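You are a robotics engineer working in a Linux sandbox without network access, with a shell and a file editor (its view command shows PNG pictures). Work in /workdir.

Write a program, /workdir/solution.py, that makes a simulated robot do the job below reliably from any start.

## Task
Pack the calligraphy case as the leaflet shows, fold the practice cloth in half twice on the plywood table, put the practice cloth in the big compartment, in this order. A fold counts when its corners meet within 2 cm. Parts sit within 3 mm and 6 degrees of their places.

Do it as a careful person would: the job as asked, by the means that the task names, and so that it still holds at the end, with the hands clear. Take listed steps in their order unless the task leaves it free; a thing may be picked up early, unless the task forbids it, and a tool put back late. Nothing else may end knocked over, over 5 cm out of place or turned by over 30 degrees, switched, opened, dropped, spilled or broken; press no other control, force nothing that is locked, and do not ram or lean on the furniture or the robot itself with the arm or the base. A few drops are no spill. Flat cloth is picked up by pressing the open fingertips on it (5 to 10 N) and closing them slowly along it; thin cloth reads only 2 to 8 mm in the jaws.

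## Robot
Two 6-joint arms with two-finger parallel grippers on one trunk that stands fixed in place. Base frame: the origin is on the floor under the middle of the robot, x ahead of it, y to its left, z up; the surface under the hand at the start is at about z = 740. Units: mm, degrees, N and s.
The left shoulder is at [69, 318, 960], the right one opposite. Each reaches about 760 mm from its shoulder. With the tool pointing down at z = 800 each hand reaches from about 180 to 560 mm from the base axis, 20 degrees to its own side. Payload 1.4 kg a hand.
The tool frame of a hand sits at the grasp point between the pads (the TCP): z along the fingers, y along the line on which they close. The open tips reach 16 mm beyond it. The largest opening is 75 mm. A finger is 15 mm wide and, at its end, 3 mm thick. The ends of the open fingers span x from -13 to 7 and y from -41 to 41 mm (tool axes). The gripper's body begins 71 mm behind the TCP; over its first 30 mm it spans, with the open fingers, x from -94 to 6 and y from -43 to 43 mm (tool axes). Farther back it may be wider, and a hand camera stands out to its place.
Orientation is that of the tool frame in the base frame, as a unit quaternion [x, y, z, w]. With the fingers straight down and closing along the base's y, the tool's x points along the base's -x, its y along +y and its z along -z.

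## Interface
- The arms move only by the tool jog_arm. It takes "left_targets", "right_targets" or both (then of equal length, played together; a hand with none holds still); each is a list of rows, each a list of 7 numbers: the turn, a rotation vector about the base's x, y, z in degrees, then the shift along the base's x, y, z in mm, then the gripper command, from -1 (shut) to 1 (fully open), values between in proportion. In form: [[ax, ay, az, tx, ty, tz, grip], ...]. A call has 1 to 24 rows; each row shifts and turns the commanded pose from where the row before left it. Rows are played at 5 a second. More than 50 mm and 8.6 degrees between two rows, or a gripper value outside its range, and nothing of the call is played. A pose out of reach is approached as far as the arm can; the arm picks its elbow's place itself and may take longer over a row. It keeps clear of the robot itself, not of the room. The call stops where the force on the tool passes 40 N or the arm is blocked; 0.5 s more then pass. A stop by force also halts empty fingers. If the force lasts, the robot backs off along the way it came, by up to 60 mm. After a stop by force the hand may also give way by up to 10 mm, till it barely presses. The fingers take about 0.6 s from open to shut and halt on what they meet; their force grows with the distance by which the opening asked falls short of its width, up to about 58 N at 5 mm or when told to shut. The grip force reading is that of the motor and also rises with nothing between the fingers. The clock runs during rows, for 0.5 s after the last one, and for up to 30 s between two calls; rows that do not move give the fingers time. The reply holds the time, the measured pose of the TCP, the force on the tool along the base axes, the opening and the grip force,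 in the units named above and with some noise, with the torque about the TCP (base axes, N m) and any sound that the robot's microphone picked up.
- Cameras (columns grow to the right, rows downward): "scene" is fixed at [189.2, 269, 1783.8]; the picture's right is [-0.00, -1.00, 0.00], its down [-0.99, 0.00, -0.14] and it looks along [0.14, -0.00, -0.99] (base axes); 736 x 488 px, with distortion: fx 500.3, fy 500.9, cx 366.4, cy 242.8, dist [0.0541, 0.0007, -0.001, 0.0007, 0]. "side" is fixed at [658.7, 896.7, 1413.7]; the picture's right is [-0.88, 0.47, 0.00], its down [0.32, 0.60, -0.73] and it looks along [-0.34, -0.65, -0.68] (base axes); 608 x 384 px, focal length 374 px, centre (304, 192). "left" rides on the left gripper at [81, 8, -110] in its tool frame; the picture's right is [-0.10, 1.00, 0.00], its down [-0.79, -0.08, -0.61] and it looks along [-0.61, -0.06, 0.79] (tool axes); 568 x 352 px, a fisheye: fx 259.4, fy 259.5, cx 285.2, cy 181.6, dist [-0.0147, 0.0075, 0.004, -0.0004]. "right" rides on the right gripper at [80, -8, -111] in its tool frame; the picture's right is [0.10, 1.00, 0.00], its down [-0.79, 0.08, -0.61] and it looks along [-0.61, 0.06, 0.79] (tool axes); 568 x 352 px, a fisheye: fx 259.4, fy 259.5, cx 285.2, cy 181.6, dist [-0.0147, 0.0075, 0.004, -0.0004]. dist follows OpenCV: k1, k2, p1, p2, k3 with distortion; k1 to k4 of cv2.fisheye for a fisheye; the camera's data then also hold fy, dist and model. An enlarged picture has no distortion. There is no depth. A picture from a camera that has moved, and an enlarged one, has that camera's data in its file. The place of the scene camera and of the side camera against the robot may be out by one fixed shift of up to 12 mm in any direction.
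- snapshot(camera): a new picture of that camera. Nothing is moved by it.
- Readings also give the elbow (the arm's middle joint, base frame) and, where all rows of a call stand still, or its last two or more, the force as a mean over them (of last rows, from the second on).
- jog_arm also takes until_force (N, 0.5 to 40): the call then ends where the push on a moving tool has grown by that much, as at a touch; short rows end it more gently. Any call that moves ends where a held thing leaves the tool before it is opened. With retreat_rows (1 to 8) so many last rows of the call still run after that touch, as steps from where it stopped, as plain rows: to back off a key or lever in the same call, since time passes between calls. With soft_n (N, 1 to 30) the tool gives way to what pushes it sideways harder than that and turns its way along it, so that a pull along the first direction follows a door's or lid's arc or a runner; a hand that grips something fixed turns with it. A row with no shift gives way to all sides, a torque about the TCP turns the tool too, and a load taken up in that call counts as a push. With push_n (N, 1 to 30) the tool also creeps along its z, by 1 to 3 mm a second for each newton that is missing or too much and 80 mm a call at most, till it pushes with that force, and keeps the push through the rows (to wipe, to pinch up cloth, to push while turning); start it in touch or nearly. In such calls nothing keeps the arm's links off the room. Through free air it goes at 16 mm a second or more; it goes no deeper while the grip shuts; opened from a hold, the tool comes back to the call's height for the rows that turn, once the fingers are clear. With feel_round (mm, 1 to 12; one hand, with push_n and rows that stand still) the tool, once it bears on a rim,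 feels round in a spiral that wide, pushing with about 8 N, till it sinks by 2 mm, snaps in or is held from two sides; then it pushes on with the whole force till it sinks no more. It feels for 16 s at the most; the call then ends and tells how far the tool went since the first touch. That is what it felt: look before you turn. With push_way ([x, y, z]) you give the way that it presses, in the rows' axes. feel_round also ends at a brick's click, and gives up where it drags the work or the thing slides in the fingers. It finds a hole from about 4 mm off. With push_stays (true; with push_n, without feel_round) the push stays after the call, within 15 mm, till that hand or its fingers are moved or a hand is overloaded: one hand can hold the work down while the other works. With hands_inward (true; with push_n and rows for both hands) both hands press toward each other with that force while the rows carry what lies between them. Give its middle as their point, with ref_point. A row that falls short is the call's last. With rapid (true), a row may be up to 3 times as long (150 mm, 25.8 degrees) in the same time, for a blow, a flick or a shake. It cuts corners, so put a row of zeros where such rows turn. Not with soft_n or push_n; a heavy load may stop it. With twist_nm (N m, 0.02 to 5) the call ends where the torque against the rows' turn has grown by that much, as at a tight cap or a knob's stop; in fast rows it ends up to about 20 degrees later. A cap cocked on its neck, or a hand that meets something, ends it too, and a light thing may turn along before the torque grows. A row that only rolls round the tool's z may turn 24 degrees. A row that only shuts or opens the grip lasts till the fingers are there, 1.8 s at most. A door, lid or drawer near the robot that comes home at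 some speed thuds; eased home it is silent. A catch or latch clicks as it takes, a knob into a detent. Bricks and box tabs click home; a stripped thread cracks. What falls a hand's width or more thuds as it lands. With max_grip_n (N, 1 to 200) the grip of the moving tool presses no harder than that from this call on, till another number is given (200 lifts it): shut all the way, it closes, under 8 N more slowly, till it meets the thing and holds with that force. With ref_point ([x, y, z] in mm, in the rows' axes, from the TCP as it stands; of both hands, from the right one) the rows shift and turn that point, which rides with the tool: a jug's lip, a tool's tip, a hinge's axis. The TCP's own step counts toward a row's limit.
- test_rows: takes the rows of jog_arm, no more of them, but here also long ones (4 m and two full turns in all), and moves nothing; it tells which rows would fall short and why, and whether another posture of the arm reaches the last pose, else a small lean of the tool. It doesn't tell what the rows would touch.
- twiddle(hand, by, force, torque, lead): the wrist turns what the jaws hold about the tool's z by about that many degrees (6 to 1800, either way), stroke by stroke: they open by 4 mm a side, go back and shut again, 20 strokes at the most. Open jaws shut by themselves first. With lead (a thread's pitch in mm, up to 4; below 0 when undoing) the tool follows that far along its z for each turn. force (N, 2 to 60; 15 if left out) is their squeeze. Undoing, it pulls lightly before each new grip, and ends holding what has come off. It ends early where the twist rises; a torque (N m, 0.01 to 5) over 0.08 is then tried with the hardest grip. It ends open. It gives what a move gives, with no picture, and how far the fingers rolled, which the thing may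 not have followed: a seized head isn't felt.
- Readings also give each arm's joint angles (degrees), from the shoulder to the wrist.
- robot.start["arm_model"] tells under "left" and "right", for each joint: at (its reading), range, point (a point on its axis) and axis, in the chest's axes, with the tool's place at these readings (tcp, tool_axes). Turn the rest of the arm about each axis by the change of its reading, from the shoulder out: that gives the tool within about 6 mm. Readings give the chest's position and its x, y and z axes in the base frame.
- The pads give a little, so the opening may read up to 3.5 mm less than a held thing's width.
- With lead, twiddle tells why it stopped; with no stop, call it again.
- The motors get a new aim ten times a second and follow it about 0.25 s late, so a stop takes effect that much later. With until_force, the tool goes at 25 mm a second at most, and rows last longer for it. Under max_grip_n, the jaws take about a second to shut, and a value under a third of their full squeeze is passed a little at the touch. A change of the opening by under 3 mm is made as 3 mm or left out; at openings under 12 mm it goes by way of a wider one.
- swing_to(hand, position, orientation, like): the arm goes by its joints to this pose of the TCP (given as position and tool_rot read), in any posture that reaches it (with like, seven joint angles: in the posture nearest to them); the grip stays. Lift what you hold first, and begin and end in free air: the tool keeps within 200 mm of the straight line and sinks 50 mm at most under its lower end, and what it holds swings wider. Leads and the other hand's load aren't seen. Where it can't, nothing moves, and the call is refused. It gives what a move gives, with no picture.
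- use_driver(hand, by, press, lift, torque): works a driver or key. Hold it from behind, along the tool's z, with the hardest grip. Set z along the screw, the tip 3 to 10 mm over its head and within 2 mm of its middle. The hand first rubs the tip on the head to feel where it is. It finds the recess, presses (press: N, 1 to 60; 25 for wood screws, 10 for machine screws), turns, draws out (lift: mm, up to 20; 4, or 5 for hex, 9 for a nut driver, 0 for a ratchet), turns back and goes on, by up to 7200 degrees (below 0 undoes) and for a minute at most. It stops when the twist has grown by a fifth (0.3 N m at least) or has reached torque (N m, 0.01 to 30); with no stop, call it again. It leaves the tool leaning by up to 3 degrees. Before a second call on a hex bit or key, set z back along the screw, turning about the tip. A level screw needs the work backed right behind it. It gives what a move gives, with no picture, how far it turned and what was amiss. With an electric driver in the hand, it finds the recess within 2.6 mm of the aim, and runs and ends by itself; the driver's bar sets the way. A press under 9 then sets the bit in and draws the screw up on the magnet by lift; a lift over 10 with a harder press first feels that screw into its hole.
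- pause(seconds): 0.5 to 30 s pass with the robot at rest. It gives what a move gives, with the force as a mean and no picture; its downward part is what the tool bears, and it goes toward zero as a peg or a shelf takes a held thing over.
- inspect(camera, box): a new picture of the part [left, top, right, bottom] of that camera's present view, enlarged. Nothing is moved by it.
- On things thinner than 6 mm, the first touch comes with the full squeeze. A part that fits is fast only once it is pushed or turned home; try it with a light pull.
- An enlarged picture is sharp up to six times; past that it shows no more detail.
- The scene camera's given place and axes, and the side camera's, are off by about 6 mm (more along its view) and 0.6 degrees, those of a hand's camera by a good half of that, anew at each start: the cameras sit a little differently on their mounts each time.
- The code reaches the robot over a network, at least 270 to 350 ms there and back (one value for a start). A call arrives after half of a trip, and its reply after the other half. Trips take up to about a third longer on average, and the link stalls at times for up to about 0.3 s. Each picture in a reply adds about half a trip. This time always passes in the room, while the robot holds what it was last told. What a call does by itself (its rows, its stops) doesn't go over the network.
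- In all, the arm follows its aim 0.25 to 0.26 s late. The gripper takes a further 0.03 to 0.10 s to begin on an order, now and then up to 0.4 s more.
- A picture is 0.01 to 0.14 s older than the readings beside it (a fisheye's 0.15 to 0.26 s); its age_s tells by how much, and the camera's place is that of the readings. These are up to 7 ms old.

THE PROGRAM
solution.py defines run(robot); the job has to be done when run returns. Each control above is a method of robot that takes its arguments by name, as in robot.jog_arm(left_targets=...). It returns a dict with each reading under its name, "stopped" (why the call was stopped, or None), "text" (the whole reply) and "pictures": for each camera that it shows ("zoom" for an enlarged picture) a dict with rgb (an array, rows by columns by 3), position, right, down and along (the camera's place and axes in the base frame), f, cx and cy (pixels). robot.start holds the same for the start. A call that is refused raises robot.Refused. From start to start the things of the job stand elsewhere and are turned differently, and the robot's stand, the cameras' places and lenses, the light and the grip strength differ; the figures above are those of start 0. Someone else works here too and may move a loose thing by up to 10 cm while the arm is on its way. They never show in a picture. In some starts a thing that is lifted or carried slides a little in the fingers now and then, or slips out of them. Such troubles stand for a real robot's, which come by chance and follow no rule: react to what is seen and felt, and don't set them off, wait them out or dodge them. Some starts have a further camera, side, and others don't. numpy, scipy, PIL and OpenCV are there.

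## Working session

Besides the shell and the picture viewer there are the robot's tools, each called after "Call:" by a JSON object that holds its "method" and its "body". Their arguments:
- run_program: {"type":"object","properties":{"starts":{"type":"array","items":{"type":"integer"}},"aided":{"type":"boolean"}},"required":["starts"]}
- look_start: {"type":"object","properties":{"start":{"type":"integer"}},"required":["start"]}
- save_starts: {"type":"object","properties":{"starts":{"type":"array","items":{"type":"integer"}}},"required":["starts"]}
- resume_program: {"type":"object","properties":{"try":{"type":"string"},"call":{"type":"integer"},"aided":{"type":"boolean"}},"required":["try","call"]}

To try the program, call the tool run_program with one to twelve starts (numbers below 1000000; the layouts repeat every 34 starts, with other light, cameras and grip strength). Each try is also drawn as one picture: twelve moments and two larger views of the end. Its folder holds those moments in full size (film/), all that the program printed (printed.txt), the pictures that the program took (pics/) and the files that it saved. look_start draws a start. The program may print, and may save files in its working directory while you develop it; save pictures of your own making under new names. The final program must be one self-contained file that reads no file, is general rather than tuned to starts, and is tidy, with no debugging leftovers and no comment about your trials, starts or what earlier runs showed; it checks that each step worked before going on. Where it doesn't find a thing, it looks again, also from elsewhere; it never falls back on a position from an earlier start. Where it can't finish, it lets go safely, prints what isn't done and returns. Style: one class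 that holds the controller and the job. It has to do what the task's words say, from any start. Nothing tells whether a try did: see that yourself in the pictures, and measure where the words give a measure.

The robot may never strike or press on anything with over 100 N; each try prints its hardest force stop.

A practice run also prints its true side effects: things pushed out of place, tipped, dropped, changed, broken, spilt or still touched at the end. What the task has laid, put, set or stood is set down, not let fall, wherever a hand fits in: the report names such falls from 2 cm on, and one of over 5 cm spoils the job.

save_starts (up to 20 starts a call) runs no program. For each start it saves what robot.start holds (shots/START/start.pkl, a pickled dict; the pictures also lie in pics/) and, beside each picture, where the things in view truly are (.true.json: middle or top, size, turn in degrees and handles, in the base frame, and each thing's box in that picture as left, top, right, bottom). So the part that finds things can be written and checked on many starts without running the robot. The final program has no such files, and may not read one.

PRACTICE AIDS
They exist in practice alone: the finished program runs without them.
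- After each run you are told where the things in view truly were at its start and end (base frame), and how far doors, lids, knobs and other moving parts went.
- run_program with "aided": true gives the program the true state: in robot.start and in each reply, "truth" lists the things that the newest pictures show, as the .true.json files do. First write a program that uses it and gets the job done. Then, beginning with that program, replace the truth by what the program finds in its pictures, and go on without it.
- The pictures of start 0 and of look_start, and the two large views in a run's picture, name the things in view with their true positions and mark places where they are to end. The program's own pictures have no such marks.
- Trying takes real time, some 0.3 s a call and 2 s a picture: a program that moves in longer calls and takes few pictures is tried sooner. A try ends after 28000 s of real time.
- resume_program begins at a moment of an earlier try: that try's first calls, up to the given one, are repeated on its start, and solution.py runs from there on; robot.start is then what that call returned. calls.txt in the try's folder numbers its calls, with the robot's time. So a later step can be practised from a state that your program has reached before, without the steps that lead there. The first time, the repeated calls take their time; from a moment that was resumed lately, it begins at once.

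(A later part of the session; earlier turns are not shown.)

```bash
cd /workdir; cat dev/lab.py dev/lab3.py dev/lab5.py dev/lab6.py dev/lab7.py dev/lab8.py dev/lab9.py
```

```text
from trace_ import *
import re
def start_number(): return int(re.search(r'start(\d+)',os.getcwd()).group(1))
BALLS=np.array([(0,0,0,22),(-22,0,-38,36),(-44,0,-92,62),(81,0,-110,24),(40,0,-105,14)],float)
def balls(hand,T):
    F=chain(hand,backward(hand,T)); e,b,w=(origin(F[k]) for k in(2,3,4))
    P=np.concatenate([np.stack([e+t*(b-e) for t in(0,.25,.5,.75,1)]+[w],-2),apply(T,BALLS[:,:3])],-2)
    return P,np.r_[55,45,45,45,55,55,BALLS[:,3]]
def tip(point,yaw,tilt):
    T=hand_pose(np.zeros(3),yaw,tilt); return shift(point)@lift(5.6*np.abs(T[...,2,0]))@T@lift(-16)
TILTS=np.arange(-40,41,5)
class Lab(Job):
    shots=0
    def setup(s):
        for hand in SIDE: s.swing(hand, forward(hand, PARKED * [SIDE[hand], 1, 1, 1, 1, 1]))
        s.find_furniture()
        c=s.true('calligraphy case',s.robot.start['truth']); 
        s.tw=s.case.pose@inverse(shift([*c['centre'][:2],740])) if c else s.case.pose@inverse(shift([*(np.array(s.true('big compartment')['top'][:2])-(0,95)),740]))
        for h in ('right','left'): s.calibrate(h); s.park(h,20)
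    def true(s,name,t=None):
        x=[x for x in (t or STATE.truth) if x['name']==name]; return x[0] if x else None
    def corners(s): return apply(s.tw,s.true('practice cloth')['own_corners'])
    def shot(s,tag,centre=None,width=600,cam='scene'):
        if cam=='scene': p=s.scene_view(centre,width).picture
        elif cam=='side':
            if 'side' not in s.robot.start['pictures']: return
            L=s.robot.start['pictures']['side']; X_=apply(inverse(camera_pose(L)),centre); size=np.array(L['rgb'].shape[1::-1]); box=size*min(1,width*L['f']/X_[2]/size[0]); c=np.clip(pixels(L,X_)-box/2,0,size-box)
            p=s.robot.inspect(camera='side',box=np.r_[c,c+box].astype(int).tolist())['pictures']['zoom']
        else: p=s.robot.snapshot(camera=cam)['pictures'][cam]
        cv2.imwrite(f'x{s.shots:02d}_{tag}.png',p['rgb'][:,:,::-1]); s.shots+=1
        c=s.true('practice cloth')
        if c and cam in('scene','left'): log('CLOTH',tag,s.corners().round().astype(int).tolist(),c.get('lies_open'),c['top_z'])
    def note(s,r): s.last=r; return Job.note(s,r)
    def options(s,hand,C,y,field,level):
        spin,tilt=grid((90,-90),TILTS); T=C@tip((0,y,0),spin,tilt); extra=0
        if not level:
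            bearing=turn(Z,heading(apply(C,(0,y,0))-shoulder(hand))); lean=np.array([0,8,16,24,-10,-20]); P=shift(apply(C,(0,y,0)))@bearing
            T=(P@turn(Y,-lean)@inverse(P))[:,None]@T; extra=(lean[:,None]/8)**2
        else: T=T[None]
        pts,keep=hand_points(40); pts=pts[pts[:,2]<-50]
        m=np.minimum(s.reach_margin(hand,T),s.reach_margin(hand,lift(15)@T)); room=headroom(field,apply(T,pts)).min(-1)
        cost=np.where((m>3)&(room>10),(tilt/12)**2+np.maximum(0,10-m)+extra,np.inf); k=cost.argmin(0); n=np.arange(len(spin))
        return T[k,n],cost[k,n]
    def pair(s,C,half,field,level=False):
        """cost[spinL,spinR], poses"""
        (TL,cl),(TR,cr)=s.options('left',C,half,field,level),s.options('right',C,-half,field,level)
        PL,r=balls('left',TL); PR,_=balls('right',TR)
        d=(norm(PL[:,None,:,None]-PR[None,:,None,:])-r[:,None]-r).min((2,3)); n=len(TILTS)
        c=np.nan_to_num(cl[:,None]+cr+np.where(d>15,np.maximum(0,40-d)/3,np.inf),nan=np.inf,posinf=np.inf)
        out={}
        for a in(0,1):
            for b in(0,1):
                cc=c[a*n:a*n+n,b*n:b*n+n]; i,j=np.unravel_index(cc.argmin(),cc.shape); out[a,b]=cc[i,j],{'left':TL[a*n+i],'right':TR[b*n+j]},(TILTS[i],TILTS[j])
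        return out
    def field(s): return np.maximum(height_field([s.case,s.board,s.rails,s.leaflet]),widened(height_field([s.trunk]),14))
    def choreo(s,frames,half):
        F=s.field(); P=[s.pair(C,half,F,k==0) for k,C in enumerate(frames)]
        key=min(P[0],key=lambda k:sum(p[k][0] for p in P))
        return sum(p[key][0] for p in P),[p[key][1] for p in P],(key,[tuple(map(int,p[key][2])) for p in P])
    def press(s,hands,force):
        cmds={}
        for h in hands:
            arm=s.arms[h]; q=backward(h,arm.command); d=-np.degrees(force*levers(h,arm.q,16*UP)/1000/np.array([50,50,50,6.5,6.5,6.5]))
            cmds[h]=forward(h,q+np.array([.25,.5,.75,1,1,1,1])[:,None]*d)
        r=s.send(cmds)
        for h in hands: log('press',h,r,'F',s.last.get(h+'_mean force'),'tip',apply(s.tool(h),16*UP).round(1),'lead',(backward(h,s.arms[h].command)-s.arms[h].q).round(1))
    def fingers(s,hands,gap,rows):
        r=s.send({h:np.repeat(s.arms[h].command[None],rows,0) for h in hands},{h:np.linspace(s.arms[h].grip,gap/37.5-1,rows+1)[1:] for h in hands})
        log('fingers',gap,r,[s.arms[h].gap for h in hands],[apply(s.tool(h),16*UP).round(1) for h in hands]); return r
    def pinch(s,poses,gap,force,rows=7):
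        g={h:gap/37.5-1 for h in poses}
        for h,T in poses.items():
            s.travel(h,s.raised(h,T,60),gap); s.look(h)
        s.move({h:[lift(18)@T,lift(8)@T] for h,T in poses.items()},10,g,learn=True)
        s.move({h:T for h,T in poses.items()},4)
        s.press(poses,force)
        for h in poses: s.shot('press_'+h,cam=h)
        s.fingers(poses,0,rows)
        for h in poses: s.shot('shut_'+h,cam=h)
        s.move({h:[lift(2)@s.tool(h),s.raised(h,s.tool(h),25)] for h in poses},8)
        log('HELD',{h:s.arms[h].gap for h in poses})
        for h in poses: s.shot('up_'+h,cam=h)
def hang_path(C0,C1,side,L):
    a,b=heading(C0[:3,0]),heading(C1[:3,0]); S=C1@shift((side*(L+15),0,0)); H=L+12
    fr=[C0,lift(H/2)@C0,lift(H)@C0]
    for t in np.linspace(0,1,2+int(abs(a-b)/30))[1:]: fr.append(shift(origin(C0)*(1-t)+origin(S)*t+H*UP)@turn(Z,a+(b-a)*t))
    n=len(fr)
    fr+=[C1@shift((side*(L/2+12),0,L/2+6)),C1@shift((side*14,0,10)),C1@shift((0,0,5))]
    return fr,n

class Lab2(Lab):
    def rub(s,hands,gap,force,slides=None,step=6):
        """press and bring the fingers to a gap, the tool sliding by slides[h] per mm of closing"""
        stops=0
        for _ in range(5):
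            n=max(2,int(np.ceil(max(abs(s.arms[h].gap-gap) for h in hands)/step))); cmds={}; grips={}
            for h in hands:
                arm=s.arms[h]; d=-np.degrees(force*levers(h,arm.q,16*UP)/1000/STIFFNESS); t=np.r_[0,0,0,0,0,np.arange(1,n+1)/n,1]
                v=np.zeros(3) if slides is None else slides[h]
                way=backward(h,shift(np.outer(t*(arm.gap-gap),v)+np.outer(np.arange(len(t))%2,0.3*UP))@forward(h,arm.q))
                now=backward(h,arm.command)-arm.q; ramp=np.minimum(1,np.arange(1,len(t)+1)/3)[:,None]
                cmds[h]=forward(h,way+now+(d-now)*ramp); grips[h]=(arm.gap+(gap-arm.gap)*t)/37.5-1
            t0=STATE.t; r=s.send(cmds,grips)
            log('rub',gap,r,[s.arms[h].gap for h in hands],'dt',round(STATE.t-t0,1),[apply(s.tool(h),16*UP).round(1) for h in hands],[s.last.get(h+'_contact_force') for h in hands])
            if r: break
        return r
    def land(s,poses,gap):
        g={h:gap/37.5-1 for h in poses}
        s.move({h:[lift(18)@T,lift(8)@T] for h,T in poses.items()},10,g,learn=True)
        s.move({h:T for h,T in poses.items()},4)
from lab import *
class Lab3(Lab):
    pinch=Job.pinch; postures=Job.postures
    def c(s,tag):
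        s.robot.snapshot(camera='scene'); c=s.true('practice cloth')
        if c: C=s.corners(); log('CLOTH',tag,C.round().astype(int).tolist(),c.get('lies_open'),c['top_z'],'gaps',[a.gap for a in s.arms.values()],'tips',[apply(s.tool(h),16*UP).round().tolist() for h in SIDE]); return C
    def rub(s,hands,gap,force):
        t=STATE.t; Job.rub(s,hands,gap,force); s.c('shut'); log('rub dt',round(STATE.t-t,1))
        for h in hands: s.shot(s.stage+'shut_'+h,cam=h)
    def carry2(s,plan,tag):
        n=len(plan.paths['left']); P=plan.paths; log('PLAN',tag,round(plan.cost),{h:[(int(heading(-T[:3,0])),int(angle_between(T[:3,2],-UP))) for T in P[h][::3]] for h in SIDE})
        s.c('up')
        s.move({h:P[h][2:3] for h in SIDE},14); s.c('half')
        for h in SIDE: s.shot(tag+'half_'+h,cam=h)
        s.move({h:P[h][3:n-4] for h in SIDE},14); s.robot.pause(seconds=1); s.c('hang'); s.shot(tag+'hang',origin(s.tool('left')+s.tool('right'))/2-70*UP,600,'side')
        s.move({h:P[h][n-4:] for h in SIDE},10); s.c('down')
        s.let_go(SIDE); s.c('free')
    def see(s,tag,near,yaw=0):
        c=s.find_cloth(near,yaw); log('SEEN',tag,'frame',origin(c.frame).round(),round(heading(c.frame[:3,0]),1),'size',c.size.round(),'area',round(c.area/343/274,3),c.corners[...,:2].round().reshape(4,2).tolist())
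        s.shot(tag,origin(c.frame),480); C=s.corners()
        if tag=='f1': log('RESULT f1',[apply(inverse(c.frame),C[b])[:2].round()-apply(inverse(c.frame),C[a])[:2].round() for a,b in((0,3),(1,2))])
        elif tag!='flat': log('RESULT',tag,'spread',round(norm(C[:,None]-C).max()),(C-C.mean(0))[:,:2].round().tolist())
        return c
    def setup(s):
        Lab.setup(s)
        from world import world
        for p,q in zip(s.parts,world(s.robot.start['truth'],s.tw).parts): p.pose=q.pose
from lab3 import *
def xy(v): return np.round(np.array(v)[...,:2]).astype(int).tolist()
def flatz(P,z=741): return np.array(P)*(1,1,0)+(0,0,z)
def doubling(A,E,L,hold,base=0):
    """closed-finger frames: A pinch edge, E open edge at the end"""
    hang=L-hold; top=[lift(hang+14)@A@shift((hold+20,0,0)),E@shift((-8,0,hang+14))]
    spin=heading((inverse(A)@E)[:3,X]); steps=np.linspace(0,1,2+int(max(abs(spin)/15,norm(origin(top[1]-top[0]))/70)))[:,None]
    car=shift(origin(top[0])+steps*origin(top[1]-top[0])-origin(A))@A@turn(Z,spin*steps[:,0]); lay=L/2+22
    return [A@shift((hold,0,25)),A@shift((hold+20,0,hang/2)),*car,E@shift((lay/2,0,hang+6-lay/2)),E@shift((lay,0,hang+4-lay)),E@shift((lay*.6+hold*.4,0,(hang-lay)*.8+10)),E@shift((hold+14,0,32)),E@shift((hold,0,14+base)),E@shift((hold,0,5+base))]
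class Lab5(Lab3):
    def rub3(s,hands,gap,force,slide):
        for _ in range(4):
            steps=2+int(max(abs(s.arms[h].gap-gap) for h in hands)/6); closed=np.r_[np.zeros(4),np.linspace(0,1,steps),1]; rows=np.arange(len(closed)); cmds={}; grips={}
            for h in hands:
                arm=s.arms[h]; lead=backward(h,arm.command)-arm.q; pressing=-np.degrees(force*levers(h,arm.q,16*UP)/1000/STIFFNESS)
                leads=lead+np.outer(np.minimum((rows+1)/3,1),pressing-lead); way=backward(h,shift(np.outer(closed*(arm.gap-gap),slide))@forward(h,arm.q))
                fr=np.clip((way-arm.q)/.5,-1,1)*LEADS[1]*.8
                cmds[h]=lift(0.3*(rows%2))@forward(h,way+leads+fr); grips[h]=np.clip((arm.gap+(gap-arm.gap)*closed)/37.5-1,-1,1)
            if s.send(cmds,grips): return
    def tips(s): return np.array([apply(s.tool(h),16*UP) for h in ('right','left')])
    def grab(s,tag,A,span,gap,flap,force,frames,slide=1):
        plan=s.duet(np.array([A@shift((flap+gap/2,0,0)),*frames]),span)
        if not np.isfinite(plan.cost): log('NO PLAN',tag); raise RuntimeError('no plan '+tag)
        P={h:np.array(p) for h,p in plan.paths.items()}; poses={h:P[h][0] for h in P}
        log('PLAN',tag,round(plan.cost),{h:[(int(heading(-T[:3,0])),int(angle_between(T[:3,2],-UP))) for T in P[h][::3]] for h in SIDE})
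        for h,T in s.apart(poses,80).items(): s.travel(h,T,gap); s.look(h)
        s.move({h:[s.raised(h,T,35),lift(18)@T,lift(8)@T] for h,T in poses.items()},10,learn=True); s.move(poses,4)
        s.rub3(poses,0,force,A[:3,0]/2*slide); C=s.c(tag+' shut'); t=s.tips()
        s.move({h:[lift(2)@s.tool(h),P[h][1]] for h in P},8); U=s.c(tag+' up')
        log('GRAB',tag,gap,flap,force,'gaps',[s.arms[h].gap for h in('right','left')],'tips shut',xy(apply(inverse(A),t)),'corners up',apply(inverse(A),U).round().astype(int).tolist())
        for h in P: s.shot(tag+'up_'+h,cam=h)
        return P
    def drop(s,tag,E,gap,force,slide=1):
        C=s.c(tag+' down'); t=s.tips()
        for h in SIDE: s.shot(tag+'down_'+h,cam=h)
        s.rub3(SIDE,gap,force,E[:3,0]/2*slide); O=s.c(tag+' open'); t1=s.tips()
        for h in SIDE: s.shot(tag+'open_'+h,cam=h)
        poses={h:s.tool(h) for h in SIDE}; clear=s.apart(poses,80)
        s.move({h:[lift(6)@T,s.raised(h,T,40),clear[h]] for h,T in poses.items()},12); F=s.c(tag+' free'); I=inverse(E)
        log('DROP',tag,gap,force,'tips',xy(apply(I,t)),xy(apply(I,t1)),'corners down',xy(apply(I,C)),'open',xy(apply(I,O)),'free',xy(apply(I,F)),'z',F[:,2].round().tolist())
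    def double(s,tag,A,E,L,span,gap,flap,force,rel,bottom,base=0):
        P=s.grab(tag,A,span,gap,flap,force,doubling(A,E,L,gap+flap,base))
        s.move({h:P[h][2:-6] for h in P},16); s.robot.pause(seconds=1); s.c(tag+' hang'); s.shot(tag+'hang',s.tips().mean(0)-150*UP,700,'side')
        s.move({h:P[h][-6:-4] for h in P},12); C=s.c(tag+' laid')
        for h in P: s.shot(tag+'laid_'+h,cam=h)
        s.shot(tag+'laid',origin(E),600); B=bottom(C); E2=crease_between(*flatz(B)); D=E2@inverse(E)
        log('LAID',tag,'corners',apply(inverse(E),C).round().astype(int).tolist(),'turn',round(heading(D[:3,0]),1))
        s.move({h:D@P[h][-4:-2] for h in P},10); s.c(tag+' near')
        for h in P: s.shot(tag+'near_'+h,cam=h)
        s.move({h:D@P[h][-2:] for h in P},6); s.drop(tag,E2,*rel); return E2
    def rub3(s,hands,gap,force,slide):
        def pressed(h,n):
            arm=s.arms[h]; lev=levers(h,arm.q,16*UP); lead=backward(h,arm.command)-arm.q
            want=-np.degrees(force*lev/1000/STIFFNESS)+np.where(lev>0,LEADS[0],LEADS[1])*np.minimum(np.abs(lev)/60,1)
            return lift(0.3*(np.arange(n)%2))@forward(h,arm.q+lead+np.outer(np.minimum((np.arange(n)+1)/3,1),want-lead))
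        z0=s.tips()[:,2]; s.send({h:pressed(h,4) for h in hands}); z1=s.tips()[:,2]
        for _ in range(4):
            steps=2+int(max(abs(s.arms[h].gap-gap) for h in hands)/6); closed=np.r_[np.zeros(2),np.linspace(0,1,steps),1]
            if s.send({h:pressed(h,len(closed)) for h in hands},{h:np.clip((s.arms[h].gap+(gap-s.arms[h].gap)*closed)/37.5-1,-1,1) for h in hands}): break
        log('PRESS z',z0.round(1),z1.round(1),s.tips()[:,2].round(1),'roll',[round(90-angle_between(s.tool(h)[:3,1],UP),1) for h in('right','left')])
def opening(j,gap,rows=3):
    for _ in range(3):
        if j.send({h:np.repeat(j.arms[h].command[None],rows+1,0) for h in SIDE},{h:np.r_[np.linspace(j.arms[h].grip,gap/37.5-1,rows+1)[1:],gap/37.5-1] for h in SIDE}): break
from lab5 import *
def swept(A,B):
    spin=heading((inverse(A)@B)[:3,X]); steps=np.linspace(0,1,2+int(max(abs(spin)/15,norm(origin(B-A))/70)))[:,None]
    return shift(steps*origin(B-A)+origin(A))@shift(-origin(A))@A@turn(Z,spin*steps[:,0])
def at(F,*xz): return [F@shift((x,0,z)) for x,z in xz]
class L6(Lab5):
    def grab(s,tag,A,span,gap,flap,force,frames,rise):
        F=A@shift((flap+gap/2,0,0)); plan=s.duet(np.array([F,F@shift((8,0,25+rise)),*frames]),span)
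        if not np.isfinite(plan.cost): raise RuntimeError('no plan '+tag)
        P={h:np.array(p) for h,p in plan.paths.items()}; poses={h:P[h][0] for h in P}
        log('PLAN',tag,round(plan.cost),{h:[(int(heading(-T[:3,0])),int(angle_between(T[:3,2],-UP))) for T in P[h][::3]] for h in SIDE})
< truncated lines 212-229 >
...m=k)
        s.shot(tag+'laid',origin(E),600); E2=crease_between(*flatz(bottom(C))); D=E2@inverse(E); I=inverse(E2)
        log('LAID',tag,xy(apply(inverse(E),C)),'turn',round(heading(D[:3,0]),1))
        s.move({k:D@P[k][-4:-1] for k in P},10); N=s.c(tag+' near')
        for k in P: s.shot(tag+'near_'+k,cam=k)
        s.move({k:D@P[k][-1:] for k in P},6); W=s.c(tag+' down'); t=s.tips()
        for k in P: s.shot(tag+'down_'+k,cam=k)
        s.free(30); F=s.c(tag+' free')
        log('DROP',tag,'tips',xy(apply(I,t)),'near',xy(apply(I,N)),'down',xy(apply(I,W)),'free',xy(apply(I,F)))
        return E2
    def fold1(j,pin,x0):
        cx,cy=origin(j.case.pose)[:2]; c=j.find_cloth(origin(j.case.pose)+(16,359,0)); K=c.corners; j.c('flat')
        A=crease_between(K[0,0],K[0,1]); span=norm(K[0,1]-K[0,0])-28
        E=shift((max(cx-165,225)+118,cy+420,741))@turn(Z,-60)
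        j.E1=j.double('f1',A,E,span,290,pin,lambda C:C[[2,3]],x0,0); j.see('f1',apply(j.E1,(80,0,0)),-60); checkpoint(j,'half')
    def fold2(j,pin,x0):
        cx,cy=origin(j.case.pose)[:2]; c=j.find_cloth(apply(j.E1,(80,0,0)),-60); j.c('half'); C=j.corners(); I=inverse(j.E1); Q=apply(I,C[[1,2]]); w=c.size[0]
        pair=apply(j.E1,(Q[:,0].max(),Q[:,1].max(),2)); u=unit(c.corners[1,0]-c.corners[0,0]); span=max(118,w-40); A=crease_between(pair+(span+28)*u,pair)
        E=shift((max(cx-150,260),cy+188+150,741)); h=274-pin[0]-pin[1]
        def bottom(C): p=C[[0,3]].mean(0); return [p-(span+28)*E[:3,1],p]
        j.E2=j.double('f2',A,E,span,h,pin,bottom,x0,5); j.span=span; j.see('f2',apply(j.E2,(60,0,0)),0); checkpoint(j,'quarter')
    def stow(j,gap,force,rf):
        j.c('quarter'); C=j.corners(); Q=apply(inverse(j.E2),C); st=apply(j.E2,(Q[:,0].max(),Q[:,1].min(),5)); span=j.span; A=crease_between(st-(span+28)*j.E2[:3,1],st)
        E=j.case.pose@shift((-30,95,5)); fr=[*swept(*at(A,(50,115)),*at(E,(50,115))),*at(E,(35,60),(15,32),(0,12))]
        P=j.grab('c',A,span,gap,5,force,fr,0)
        j.move({h:P[h][:-3] for h in P},14); j.c('c hang'); j.shot('chang',j.tips().mean(0)-40*UP,400,'side')
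        j.move({h:P[h][-3:] for h in P},10); j.c('c down')
        if rf: j.rub3(SIDE,gap-4,rf,0)
        j.free(gap-4 if rf else 40); j.see('end',apply(E,(30,0,0)),0)
def guard(robot,work):
    j=L6(Recorder(robot)); STATE.job=j
    try: work(j)
    except Exception as e: log(traceback.format_exc()); print('FAILED',repr(e)[:100])
from lab6 import *
def rel(F,C): Q=apply(inverse(F),C); return xy(Q)
class L7(L6):
    def lay(s,tag,F,E,d,span,h,gap,force,drag,z,steps=3,flap=None):
        """F crease frame, E last frame, d direction of laying along x"""
        far=h+drag; tail=[(-d*k*drag/steps,z) for k in range(steps,-1,-1)]
        fr=[lift(h/2)@F,*swept(lift(h+38)@F,E@shift((-d*(far+15),0,h+30))),*at(E,(-d*(far+5),h+12),(-d*(far-30),h-12),(-d*(drag+h/2-10),h/2-2),*tail)]
        P=s.grab(tag,F@shift((-gap/2,0,0)),span,gap,0,force,fr,0); n=len(tail)
        log('SHUT',tag,rel(F,s.shut),'tips',rel(F,s.shut_tips))
        s.move({k:P[k][:-n-3] for k in P},18); s.robot.pause(seconds=1); G=s.c(tag+' hang'); t=s.tips(); s.shot(tag+'hang',t.mean(0)-80*UP,500,'side')
        log('HANG',tag,(t[:,2].mean()-G[:,2]).round().tolist(),rel(shift(t.mean(0))@shift(-origin(E))@E,G))
        s.move({k:P[k][-n-3:-n] for k in P},10); C=s.c(tag+' half'); log('STEP',tag,rel(E,C))
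        for k in P: s.shot(tag+'half_'+k,cam=k)
        for i in range(n):
            s.move({k:P[k][len(P[k])-n+i] for k in P},10); C=s.c(tag+' step'); log('STEP',tag,rel(E,C),'tips',rel(E,s.tips()))
        for k in P: s.shot(tag+'down_'+k,cam=k)
        s.free(30); C=s.c(tag+' free'); log('FREE',tag,rel(E,C),'spread',round(norm(C[:,None]-C).max()))
    def grab(s,tag,A,span,gap,flap,force,frames,rise):
        F=A@shift((flap+gap/2,0,0)); plan=s.duet(np.array([F,lift(25)@F,*frames]),span)
        if not np.isfinite(plan.cost): raise RuntimeError('no plan '+tag)
        P={h:np.array(p) for h,p in plan.paths.items()}; poses={h:P[h][0] for h in P}
        log('PLAN',tag,round(plan.cost),{h:[(int(heading(-T[:3,0])),int(angle_between(T[:3,2],-UP))) for T in P[h][::3]] for h in SIDE})
        for attempt in range(3):
            for h,T in s.apart(poses,80).items(): s.travel(h,T,gap); s.look(h)
            s.move({h:[s.raised(h,T,35),lift(18)@T,lift(8)@T] for h,T in poses.items()},10,learn=True); s.move(poses,4)
            s.rub3(poses,0,force,0); s.shut=s.c(tag+' shut'); s.shut_tips=s.tips()
            for h in P: s.shot(tag+'shut_'+h,cam=h)
            s.move({h:[lift(2)@s.tool(h),P[h][1]] for h in P},8); U=s.c(tag+' up')
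            log('GRAB',tag,(gap,force),[s.arms[h].gap for h in('right','left')])
            if min(a.gap for a in s.arms.values())>.5: break
            s.move({h:lift(2)@poses[h] for h in P},6); s.rub3(SIDE,gap,4,0); s.free(gap)
        return {h:P[h][2:] for h in P}
    def fold1(j,gap,force,drag=60,th=-80):
        cx,cy=origin(j.case.pose)[:2]; c=j.find_cloth(origin(j.case.pose)+(16,359,0)); K=c.corners; j.c('flat')
        F=crease_between(K[:,0].mean(0),K[:,1].mean(0)); span=norm(K[0,1]-K[0,0])-32; s_,c_=abs(np.sin(np.radians(th))),np.cos(np.radians(th))
        j.H=shift((max(cx-170,215)+(274*s_+171*c_)/2,cy+188+22+(274*c_+171*s_)/2,741))@turn(Z,th); j.th=th
        j.lay('f1',F,j.H@shift((72,0,0)),1,span,172-gap/2,gap,force,drag,9); j.see('f1',origin(j.H),th); checkpoint(j,'half')
    def fold2(j,gap,force,inset,drag=70):
        cx,cy=origin(j.case.pose)[:2]; c=j.find_cloth(origin(j.H),j.th); K=c.corners; u=unit(K[1].mean(0)-K[0].mean(0))
        left,right=K[0].mean(0)+inset*u,K[1].mean(0)-20*u; span=norm(left-right); F=lift(2)@crease_between(right,left); j.span=span
        j.E2=shift((max(cx-165,245),cy+188+140,741)); log('SPAN',span)
        j.lay('f2',F,j.E2,-1,span,142-gap/2,gap,force,drag,13); j.see('f2',apply(j.E2,(55,0,0)),0); checkpoint(j,'quarter')
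    def stow(j,gap,force,out,drag=50):
        c=j.find_cloth(apply(j.E2,(55,0,0)),0); K=c.corners; S=crease_between(K[0,0],K[0,1]); span=norm(K[0,0]-K[0,1])-42
        F=lift(2)@S@shift((gap/2-out,0,0)); j.E3=j.case.pose@shift((-70,95,5)); h=c.size[0]-gap+out+8; log('SPAN',span,h)
        j.lay('c',F,j.E3,-1,span,h,gap,force,drag,13,2); j.see('end',apply(j.E3,(55,0,0)),0)
def guard(robot,work):
    j=L7(Recorder(robot)); STATE.job=j
    try: work(j)
    except Exception as e: log(traceback.format_exc()); print('FAILED',repr(e)[:100])
from lab7 import *
class L8(L7):
    def route_(s,F,E,d,h,drag,z,roll=0):
        far=h+drag; R=lambda k:turn(Y,d*roll*k)
        return [lift(h/2)@F@R(.5),*swept(lift(h+38)@F,E@shift((-d*(far+15),0,h+30))),*at(E,(-d*(far+5),h+12),(-d*(far-30),h-12)),E@shift((-d*(drag/2+h/2-14),0,h/2+4))@R(.6),E@lift(z)@R(1)]
    def finish(s,tag,P,E):
        s.move({k:P[k][:-4] for k in P},18); s.robot.pause(seconds=1); G=s.c(tag+' hang'); t=s.tips()
        log('HANG',tag,(t[:,2].mean()-G[:,2]).round().tolist(),rel(shift(t.mean(0))@shift(-origin(E))@E,G))
        s.move({k:P[k][-4:-1] for k in P},10); C=s.c(tag+' half'); log('STEP',tag,rel(E,C))
        for k in P: s.shot(tag+'half_'+k,cam=k)
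        s.move({k:P[k][-1] for k in P},10); C=s.c(tag+' step'); log('STEP',tag,rel(E,C),'tips',rel(E,s.tips()))
        for k in P: s.shot(tag+'down_'+k,cam=k)
        opening(s,30); poses={h:s.tool(h) for h in SIDE}; clear=s.apart(poses,80); s.move({h:[T@lift(-25),clear[h]] for h,T in poses.items()},12)
        C=s.c(tag+' free'); log('FREE',tag,rel(E,C),'spread',round(norm(C[:,None]-C).max()))
    def lay(s,tag,F,E,d,span,h,gap,force,drag,z,roll=0):
        P=s.grab(tag,F@shift((-gap/2,0,0)),span,gap,0,force,s.route_(F,E,d,h,drag,z,roll),0); log('SHUT',tag,rel(F,s.shut),'tips',rel(F,s.shut_tips)); s.finish(tag,P,E)
    def fold1(j,gap,force,off,drag,z,th=-80):
        cx,cy=origin(j.case.pose)[:2]; c=j.find_cloth(origin(j.case.pose)+(16,359,0)); K=c.corners; j.c('flat')
        F=crease_between(K[:,0].mean(0),K[:,1].mean(0))@shift((-off,0,0)); span=norm(K[0,1]-K[0,0])-32; s_,c_=abs(np.sin(np.radians(th))),np.cos(np.radians(th))
        j.H=shift((max(cx-170,215)+(274*s_+171*c_)/2,cy+188+30+(274*c_+171*s_)/2,741))@turn(Z,th); j.th=th
        j.lay('f1',F,j.H@shift((65,0,0)),1,span,172-gap/2+off,gap,force,drag,z); j.see('f1',origin(j.H),th); checkpoint(j,'half')
    def fold2(j,gap,force,inset,off,drag,z,roll):
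        cx,cy=origin(j.case.pose)[:2]; c=j.find_cloth(origin(j.H),j.th); K=c.corners; u=unit(K[1].mean(0)-K[0].mean(0))
        left,right=K[0].mean(0)+inset*u,K[1].mean(0)-16*u; span=norm(left-right); F=lift(2)@crease_between(right,left)@shift((off,0,0)); j.span=span
        j.E2=shift((350,cy+188+140,741)); log('SPAN',span)
        j.lay('f2',F,j.E2,-1,span,142-gap/2+off,gap,force,drag,z,roll); j.see('f2',apply(j.E2,(55,0,0)),0); checkpoint(j,'quarter')
    def cycle(s,tag,roll,gap,low,out,slide,z=20,E=None):
        c=s.find_cloth(apply(s.E2,(55,0,0)),0); K=c.corners; E=s.E2 if E is None else E
        S=c.frame@shift((-c.size[0]/2,0,0)); span=np.clip(c.size[1]-42,118,140); h=c.size[0]-30; R=turn(Y,-roll); s.c('before')
        F=S@shift((-out,0,low))@R@shift((gap/2,0,0)); F0=shift(flatz(origin(F)))@shift(-origin(S))@S
        plan=s.duet(np.array([F,lift(25)@F,*s.route_(F0,E,-1,h,10,z,roll)]),span)
        if not np.isfinite(plan.cost): log('GRAB',tag,'no plan'); return
        P={k:np.array(p) for k,p in plan.paths.items()}; poses={k:P[k][0] for k in P}
        for k,T in s.apart(poses,90).items(): s.travel(k,T,gap); s.look(k)
        s.move({k:[lift(15)@T@lift(-40),T@lift(-25),T@lift(-8)] for k,T in poses.items()},10,learn=True); s.move(poses,4)
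        for k in P: s.shot(tag+'open_'+k,cam=k)
        if slide:
            for g in np.linspace(gap,8,4)[1:]: s.move({k:shift(F[:3,0]*(gap-g)/2*slide)@poses[k] for k in P},3,{k:g/37.5-1 for k in P})
        opening(s,0,8); C=s.c(tag+' shut'); t=s.tips()
        for k in P: s.shot(tag+'shut_'+k,cam=k)
        s.move({k:[lift(2)@s.tool(k),P[k][1]] for k in P},8)
        log('GRAB',tag,(roll,gap,low,out,slide),c.size.round(),[s.arms[k].gap for k in('right','left')]); log('SHUT',tag,rel(F0,C),'tips',rel(F0,t))
        s.finish(tag,{k:P[k][2:] for k in P},E); s.see(tag,apply(E,(55,0,0)),0)
def guard(robot,work,cls=L8):
    j=cls(Recorder(robot)); STATE.job=j
    try: work(j)
    except Exception as e: log(traceback.format_exc()); print('FAILED',repr(e)[:100])
from lab8 import *
def c_(a): return str(np.round(a).astype(int).tolist()).replace(' ','')
class L9(L8):
    def hold(s,tag,F,E,d,span,a,gap,force):
        """pinch at F, hang over the start of the lay that ends at E"""
        fr=[lift(a/2)@F,*swept(lift(a+36)@F,E@shift((-d*(a+40),0,a+22))),E@shift((-d*a/2,0,a/2)),E@lift(20)]
        plan=s.duet(np.array([F,lift(25)@F,*fr]),span)
        if not np.isfinite(plan.cost): raise RuntimeError('no plan '+tag)
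        P={h:np.array(p) for h,p in plan.paths.items()}; poses={h:P[h][0] for h in P}
        for attempt in range(4):
            for h,T in s.apart(poses,80).items(): s.travel(h,T,gap); s.look(h)
            s.move({h:[s.raised(h,T,35),lift(18)@T,lift(8)@T] for h,T in poses.items()},10,learn=True); s.move(poses,4)
            s.rub3(poses,0,force,0); C=s.c(tag+' shut'); t=s.tips()
            for h in P: s.shot(tag+'shut_'+h,cam=h)
            s.move({h:[lift(2)@s.tool(h),lift(12)@poses[h]] for h in P},8); G=[s.arms[h].gap for h in SIDE]
            log('##',tag,'pinch',(gap,force),'gaps L,R',G,'ab',c_(np.abs(apply(inverse(F),C)[:,0]-apply(inverse(F),t)[[1,0,0,1] if tag=='f1' else [1]*4,0])))
            if min(G)>.5 and G[0]<6.5: break
            s.move({h:lift(2)@poses[h] for h in P},6); s.rub3(SIDE,gap,6,0); s.free(gap)
        s.move({h:P[h][1:-2] for h in P},18); s.robot.pause(seconds=1); G=s.c(tag+' hang'); t=s.tips(); s.keys={h:P[h][-3:] for h in P}; s.E,s.d,s.a,s.tag,s.spn=E,d,a,tag,span
        log('##',tag,'hang',c_(t[[1,0,0,1] if tag=='f1' else [1]*4,2]-G[:,2]),s.diff(G),'lean',{h[0]:[c_([90-angle_between(T[:3,2],E[:3,k]) for k in(0,1)]) for T in P[h][-3:]] for h in P})
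    def diff(s,C):
        Q=apply(inverse(s.E),C)[:,:2]*(-s.d,1); return c_([Q[0]-Q[3],Q[1]-Q[2]] if s.tag=='f1' else Q[[0,2,1]]-Q[3])
    def pose(s,h,x,z,roll=0,wide=0,y=0):
        """x: way along the lay from the nominal edge"""
        K=s.keys[h]; zs=[20,s.a/2,s.a+22]; r=untwist(inverse(K[1])@K[::-1])[:,:3]; R=K[1]@twist(np.r_[[np.interp(z,zs,r[:,k]) for k in range(3)],0,0,0])
        R=s.E@turn(Y,s.d*roll)@inverse(s.E)@R; R=shift(-origin(R))@R
        return shift(apply(s.E,(s.d*(x-s.a),SIDE[h]*(s.spn+wide)/2+y,z)))@lift(5.6*abs(R[2,0]))@R@lift(-16)
    def path(s,pts,pace=10,**k):
        pts=pts if isinstance(pts,dict) else {h:pts for h in SIDE}
        return s.move({h:[s.pose(h,x,z,**k) for x,z in pts[h]] for h in SIDE},pace)
    def trial(s,name,pts,end,**k):
        try:
            first=(pts['left'] if isinstance(pts,dict) else pts)[0]
            s.path([(first[0],s.a+22)],16,**k); s.robot.pause(seconds=1); H=s.diff(s.c('h'))
            s.path(pts,8,**k); A=s.diff(s.c('a'))
            for h in SIDE: s.shot(s.tag+'early_'+h,cam=h)
            s.path(end,10,**k); C=s.c('b'); log('##',name,'hang',H,'early',A,'end',s.diff(C),'edge',c_(apply(inverse(s.E),C)[:,0]*s.d+s.a))
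            return C
        except RuntimeError as e: log('##',name,e)
    def up(s): s.path([(s.a/2,s.a/2+10),(0,s.a+22)],16)
    def even(s,D=12,E=60,z=20,**k):
        a=s.a; return s.trial(f'even D{D} E{E} {k}',[(20-E-20,a+12),(20-E,a-D),(20,a-D),(D+35,a-D-25)],[(a/2+10,a/2),(a-8,z)],**k)
    def steep(s,X,toe=0,z=20):
        a=s.a; b=a-34; X=X if isinstance(X,dict) else {h:X for h in SIDE}
        return s.trial(f'steep {X} {toe}',{h:[(-35,a+12),(-15,a-10),(18,a-10),(18+X[h],b),(18+X[h]+18+toe,b-12),(18+X[h]+40+toe,b-35)] for h in SIDE},{h:[(18+X[h]+toe+b/2+8,b/2),(18+X[h]+toe+b-12,z)] for h in SIDE})
    def start1(j,rows,gap=50,force=10,th=-80):
        cx,cy=origin(j.case.pose)[:2]; c=j.find_cloth(origin(j.case.pose)+(16,359,0)); K=c.corners; j.c('flat')
        F=crease_between(K[:,0].mean(0),K[:,1].mean(0))@shift((-17.15*rows,0,0)); span=norm(K[0,1]-K[0,0])-34; s_,c_=abs(np.sin(np.radians(th))),np.cos(np.radians(th))
        j.H=shift((max(cx-170,215)+(274*s_+171*c_)/2,cy+188+30+(274*c_+171*s_)/2,741))@turn(Z,th); j.th=th
        j.hold('f1',F,j.H@shift((65,0,0)),1,span,151+17*rows,gap,force)
    def start2(j,rows,gap=66,force=12,inset=24):
        cx,cy=origin(j.case.pose)[:2]; c=j.find_cloth(origin(j.H),j.th); K=c.corners; u=unit(K[1].mean(0)-K[0].mean(0))
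        left,right=K[0].mean(0)+inset*u,K[1].mean(0)-16*u; span=norm(left-right); F=lift(2)@crease_between(right,left)@shift((17.1*rows,0,0)); j.span=span
        j.E2=shift((330,cy+188+140,741)); j.hold('f2',F,j.E2,-1,span,137-gap/2+3+17*rows,gap,force)
    def done(s,near,yaw):
        s.free(30); log('##',s.tag,'free',s.diff(s.c('free'))); s.see(s.tag,near,yaw); checkpoint(s,s.tag)
```

```bash
cd /workdir; cat src/38_cloth_model.py src/70_cloth.py
```

```text
# ------------------------------------------------------------------------------------------- cloth

CLOTH = np.array([343.0, 274.0])
INSET = 14.0


def fingertips(yaw, tilt):
    """The tool pose that has the lower edge of the fingertips at the origin."""
    T = hand_pose(np.zeros(3), yaw, tilt)
    return lift(5.6 * np.abs(T[..., 2, 0])) @ T @ lift(-16)


def clearance(left, right):
    """The room between the arms for each pair of tool poses, with balls standing for the links."""
    balls = []
    for hand, T in zip(SIDE, (left, right)):
        top, elbow, bend, wrist = map(origin, chain(hand, backward(hand, T))[1:5])
        arm = np.stack([top, (top + elbow) / 2, elbow, (elbow + bend) / 2, bend, wrist], -2)
        tool = apply(T, [(0, 0, 0), (-22, 0, -38), (-58, 0, -90), (-25, 0, -90), (81, 0, -110)])
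        balls.append(np.concatenate([arm, tool], -2))
    radii = np.array([70, 70, 84, 66, 80, 76, 20, 34, 50, 50, 44])
    return (norm(balls[0][:, None, :, None] - balls[1][:, None]) - radii[:, None] - radii).min((2, 3))


def draping(start, end, flap, side):
    """Frames of a crease that is lifted at one place and laid down at another.

    The crease runs along a frame's y. Its flaps, which are so long, come to lie on the given side
    of the last frame's x.
    """
    hung = [lift(flap + 10) @ start, end @ shift((side * (flap + 12), 0, flap + 10))]
    spin = heading((inverse(start) @ end)[:3, X])
    steps = np.linspace(0, 1, 2 + int(max(abs(spin) / 15, norm(origin(hung[1] - hung[0])) / 70)))[:, None]
    carried = (shift(origin(hung[0]) + steps * origin(hung[1] - hung[0]) - origin(start))
               @ start @ turn(Z, spin * steps[:, 0]))
    return np.array([start, *(lift(np.array([25, flap / 2])) @ start), *carried,
                     *(end @ shift([(side * out, 0, up) for out, up in
                                    ((0.7 * flap + 10, 0.7 * flap + 4), (0.35 * flap + 10, 0.35 * flap + 6),
                                     (14, 12), (0, 7))]))])


def cloth_outline(view, centre, table, blanked):
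    """The points round the largest patch of the cloth's colour near a place."""
    low = centre[:2] - 280
    tint = tints(plan_view(view, low, low + 560, TABLE + 4, 1.0)) - view.white
    red, blue, bright = np.moveaxis(cv2.GaussianBlur(tint, (3, 3), 0), -1, 0)
    mask = np.uint8((red < 0.3) & (np.abs(blue - 0.07) < 0.17) & (bright > -1))
    mask *= cover(np.zeros_like(mask), table - low, 1)
    for body in blanked:
        cover(mask, shadow(view, apply(body.pose, body.shape.points), TABLE + 4) - low, 0)
    for operation in (cv2.MORPH_CLOSE, cv2.MORPH_OPEN):
        mask = cv2.morphologyEx(mask, operation, np.ones((7, 7)))
    outlines, _ = cv2.findContours(mask, cv2.RETR_EXTERNAL, cv2.CHAIN_APPROX_NONE)
    return np.float32(low + max(outlines, key=cv2.contourArea, default=np.zeros((1, 1, 2)))[:, 0, ::-1])


def cloth_shape(points, yaw):
    """The rectangle round an outline, turned about by yaw, and the outline's corners.

    The corners are indexed by their side along the rectangle's x, then y, the lower first.
    """
    middle, _, angle = cv2.minAreaRect(points)
    frame = shift((*middle, TABLE + 1)) @ turn(Z, yaw + (angle - yaw + 45) % 90 - 45)
    points = np.c_[points, np.full(len(points), TABLE + 1)]
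    flat = apply(inverse(frame), points)[:, :2]
    corners = points[[[(flat @ (x, y)).argmax() for y in (-1, 1)] for x in (-1, 1)]]
    return Record(frame=frame, size=np.ptp(flat, axis=0), corners=corners,
                  area=cv2.contourArea(np.float32(flat)))


def crease_between(right, left):
    return shift((right + left) / 2) @ turn(Z, heading(left - right) - 90)



    # ----------------------------------------------------------------------------------- the cloth

    def postures(self, hand, end, spin, field, pinched=None):
        """The best tool poses for a hand at its end of a crease, with their costs and tilts.

        To pinch, both fingertips lie level. Later the hand may roll about the crease.
        """
        tilt, roll = grid(np.arange(-45, 46, 5), [0] if pinched is None else np.arange(-60, 61, 10))
        T = end @ turn(Y, roll) @ fingertips(spin, tilt)
        margin = np.minimum(self.reach_margin(hand, T), self.reach_margin(hand, lift(12) @ T))
        points, keep_off = hand_points(0, 75 if pinched is None else 30)
        room = (headroom(field, apply(T, points)) - keep_off)[:, points[:, 2] < 5].min(1)
        cost = ((tilt / 20) ** 2 + ((tilt - (pinched or 0)) / 15) ** 2 + (roll / 15) ** 2
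                + np.maximum(0, 9 - margin) + np.maximum(0, 6 - room))
        best = np.flatnonzero((margin > 2.5) & (room > 0))
        best = best[cost[best].argsort()[:50]]
        return Record(poses=T[best], costs=cost[best], tilts=tilt[best])

    def duet(self, frames, span):
        """The cheapest paths on which the hands, span apart, hold a crease through its frames."""
        field = np.maximum(self.obstacles(), widened(height_field([self.trunk]), 12))
        best = Record(cost=np.inf)
        for spins in zip(*grid((90, -90), (90, -90))):
            plan, pinched = Record(cost=0, paths={hand: [] for hand in SIDE}), [None, None]
            for frame in frames:
                left, right = both = [
                    self.postures(hand, frame @ shift((0, SIDE[hand] * span / 2, 0)), spin, field, tilt)
                    for hand, spin, tilt in zip(SIDE, spins, pinched)]
                room = clearance(left.poses, right.poses)
                costs = left.costs[:, None] + right.costs + np.maximum(0, 35 - room) / 2
                costs[~(room > 8)] = np.inf
                plan.cost += costs.min(initial=np.inf) * (3 if pinched[0] is None else 1)
                if plan.cost >= best.cost:
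                    break
                chosen = np.unravel_index(costs.argmin(), costs.shape)
                for hand, options, k in zip(SIDE, both, chosen):
                    plan.paths[hand].append(options.poses[k])
                if pinched[0] is None:
                    pinched = [options.tilts[k] for options, k in zip(both, chosen)]
            best = min(best, plan, key=lambda plan: plan.cost)
        return best

    def find_cloth(self, near, yaw=0):
        """Measure the cloth from above, with the arms out of the way."""
        for hand in SIDE:
            self.park(hand, 50)
        inside = near[1] < apply(self.case.pose, (0, 188, 0))[1]
        blanked = [self.leaflet, *self.bodies(self.case if inside else None)]
        return cloth_shape(cloth_outline(self.scene_view(near, 800), near, self.table, blanked), yaw)

    def rub(self, hands, gap, force):
        """Bring the fingers slowly to a gap while their tips press down."""
        for _ in range(4):
            steps = 2 + int(max(abs(self.arms[hand].gap - gap) for hand in hands) / 6)
            closed = np.r_[np.zeros(4), np.linspace(0, 1, steps), 1]
            rows, commands, grips = np.arange(len(closed)), {}, {}
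            for hand in hands:
                arm = self.arms[hand]
                lead = backward(hand, arm.command) - arm.q
                pressing = -np.degrees(force * levers(hand, arm.q, 16 * UP) / 1000 / STIFFNESS)
                leads = lead + np.outer(np.minimum((rows + 1) / 3, 1), pressing - lead)
                commands[hand] = lift(0.3 * (rows % 2)) @ forward(hand, arm.q + leads)
                grips[hand] = np.clip((arm.gap + (gap - arm.gap) * closed) / 37.5 - 1, -1, 1)
            if self.send(commands, grips):
                return

    def apart(self, poses, height):
        """The hands' poses that much higher, and as much farther from each other."""
        away = unit((origin(poses['left'] - poses['right'])) * (1, 1, 0)) if len(poses) > 1 else 0 * UP
        return {hand: self.raised(hand, shift(SIDE[hand] * height / 2 * away) @ T, height)
                for hand, T in poses.items()}

    def pinch(self, poses, gap, force):
        """Pinch up the cloth at these tool poses and lift it a little."""
        for hand, T in self.apart(poses, 80).items():
            self.travel(hand, T, gap)
            self.look(hand)
        self.move({hand: [self.raised(hand, T, 35), lift(18) @ T, lift(8) @ T] for hand, T in poses.items()},
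                  10, learn=True)
        self.move(poses, 4)
        self.rub(poses, 0, force)
        self.move({hand: [lift(2) @ self.tool(hand), self.raised(hand, T, 25)] for hand, T in poses.items()}, 8)

    def let_go(self, hands, gap=30):
        """Open the fingers and lift the hands off the cloth."""
        commands = {hand: np.repeat(self.arms[hand].command[None], 3, 0) for hand in hands}
        while not self.send(commands, {hand: gap / 37.5 - 1 for hand in hands}):
            commands = {hand: np.repeat(self.arms[hand].command[None], 3, 0) for hand in hands}
        poses = {hand: self.tool(hand) for hand in hands}
        clear = self.apart(poses, 80)
        self.move({hand: [self.raised(hand, T, 30), clear[hand]] for hand, T in poses.items()}, 12)
```

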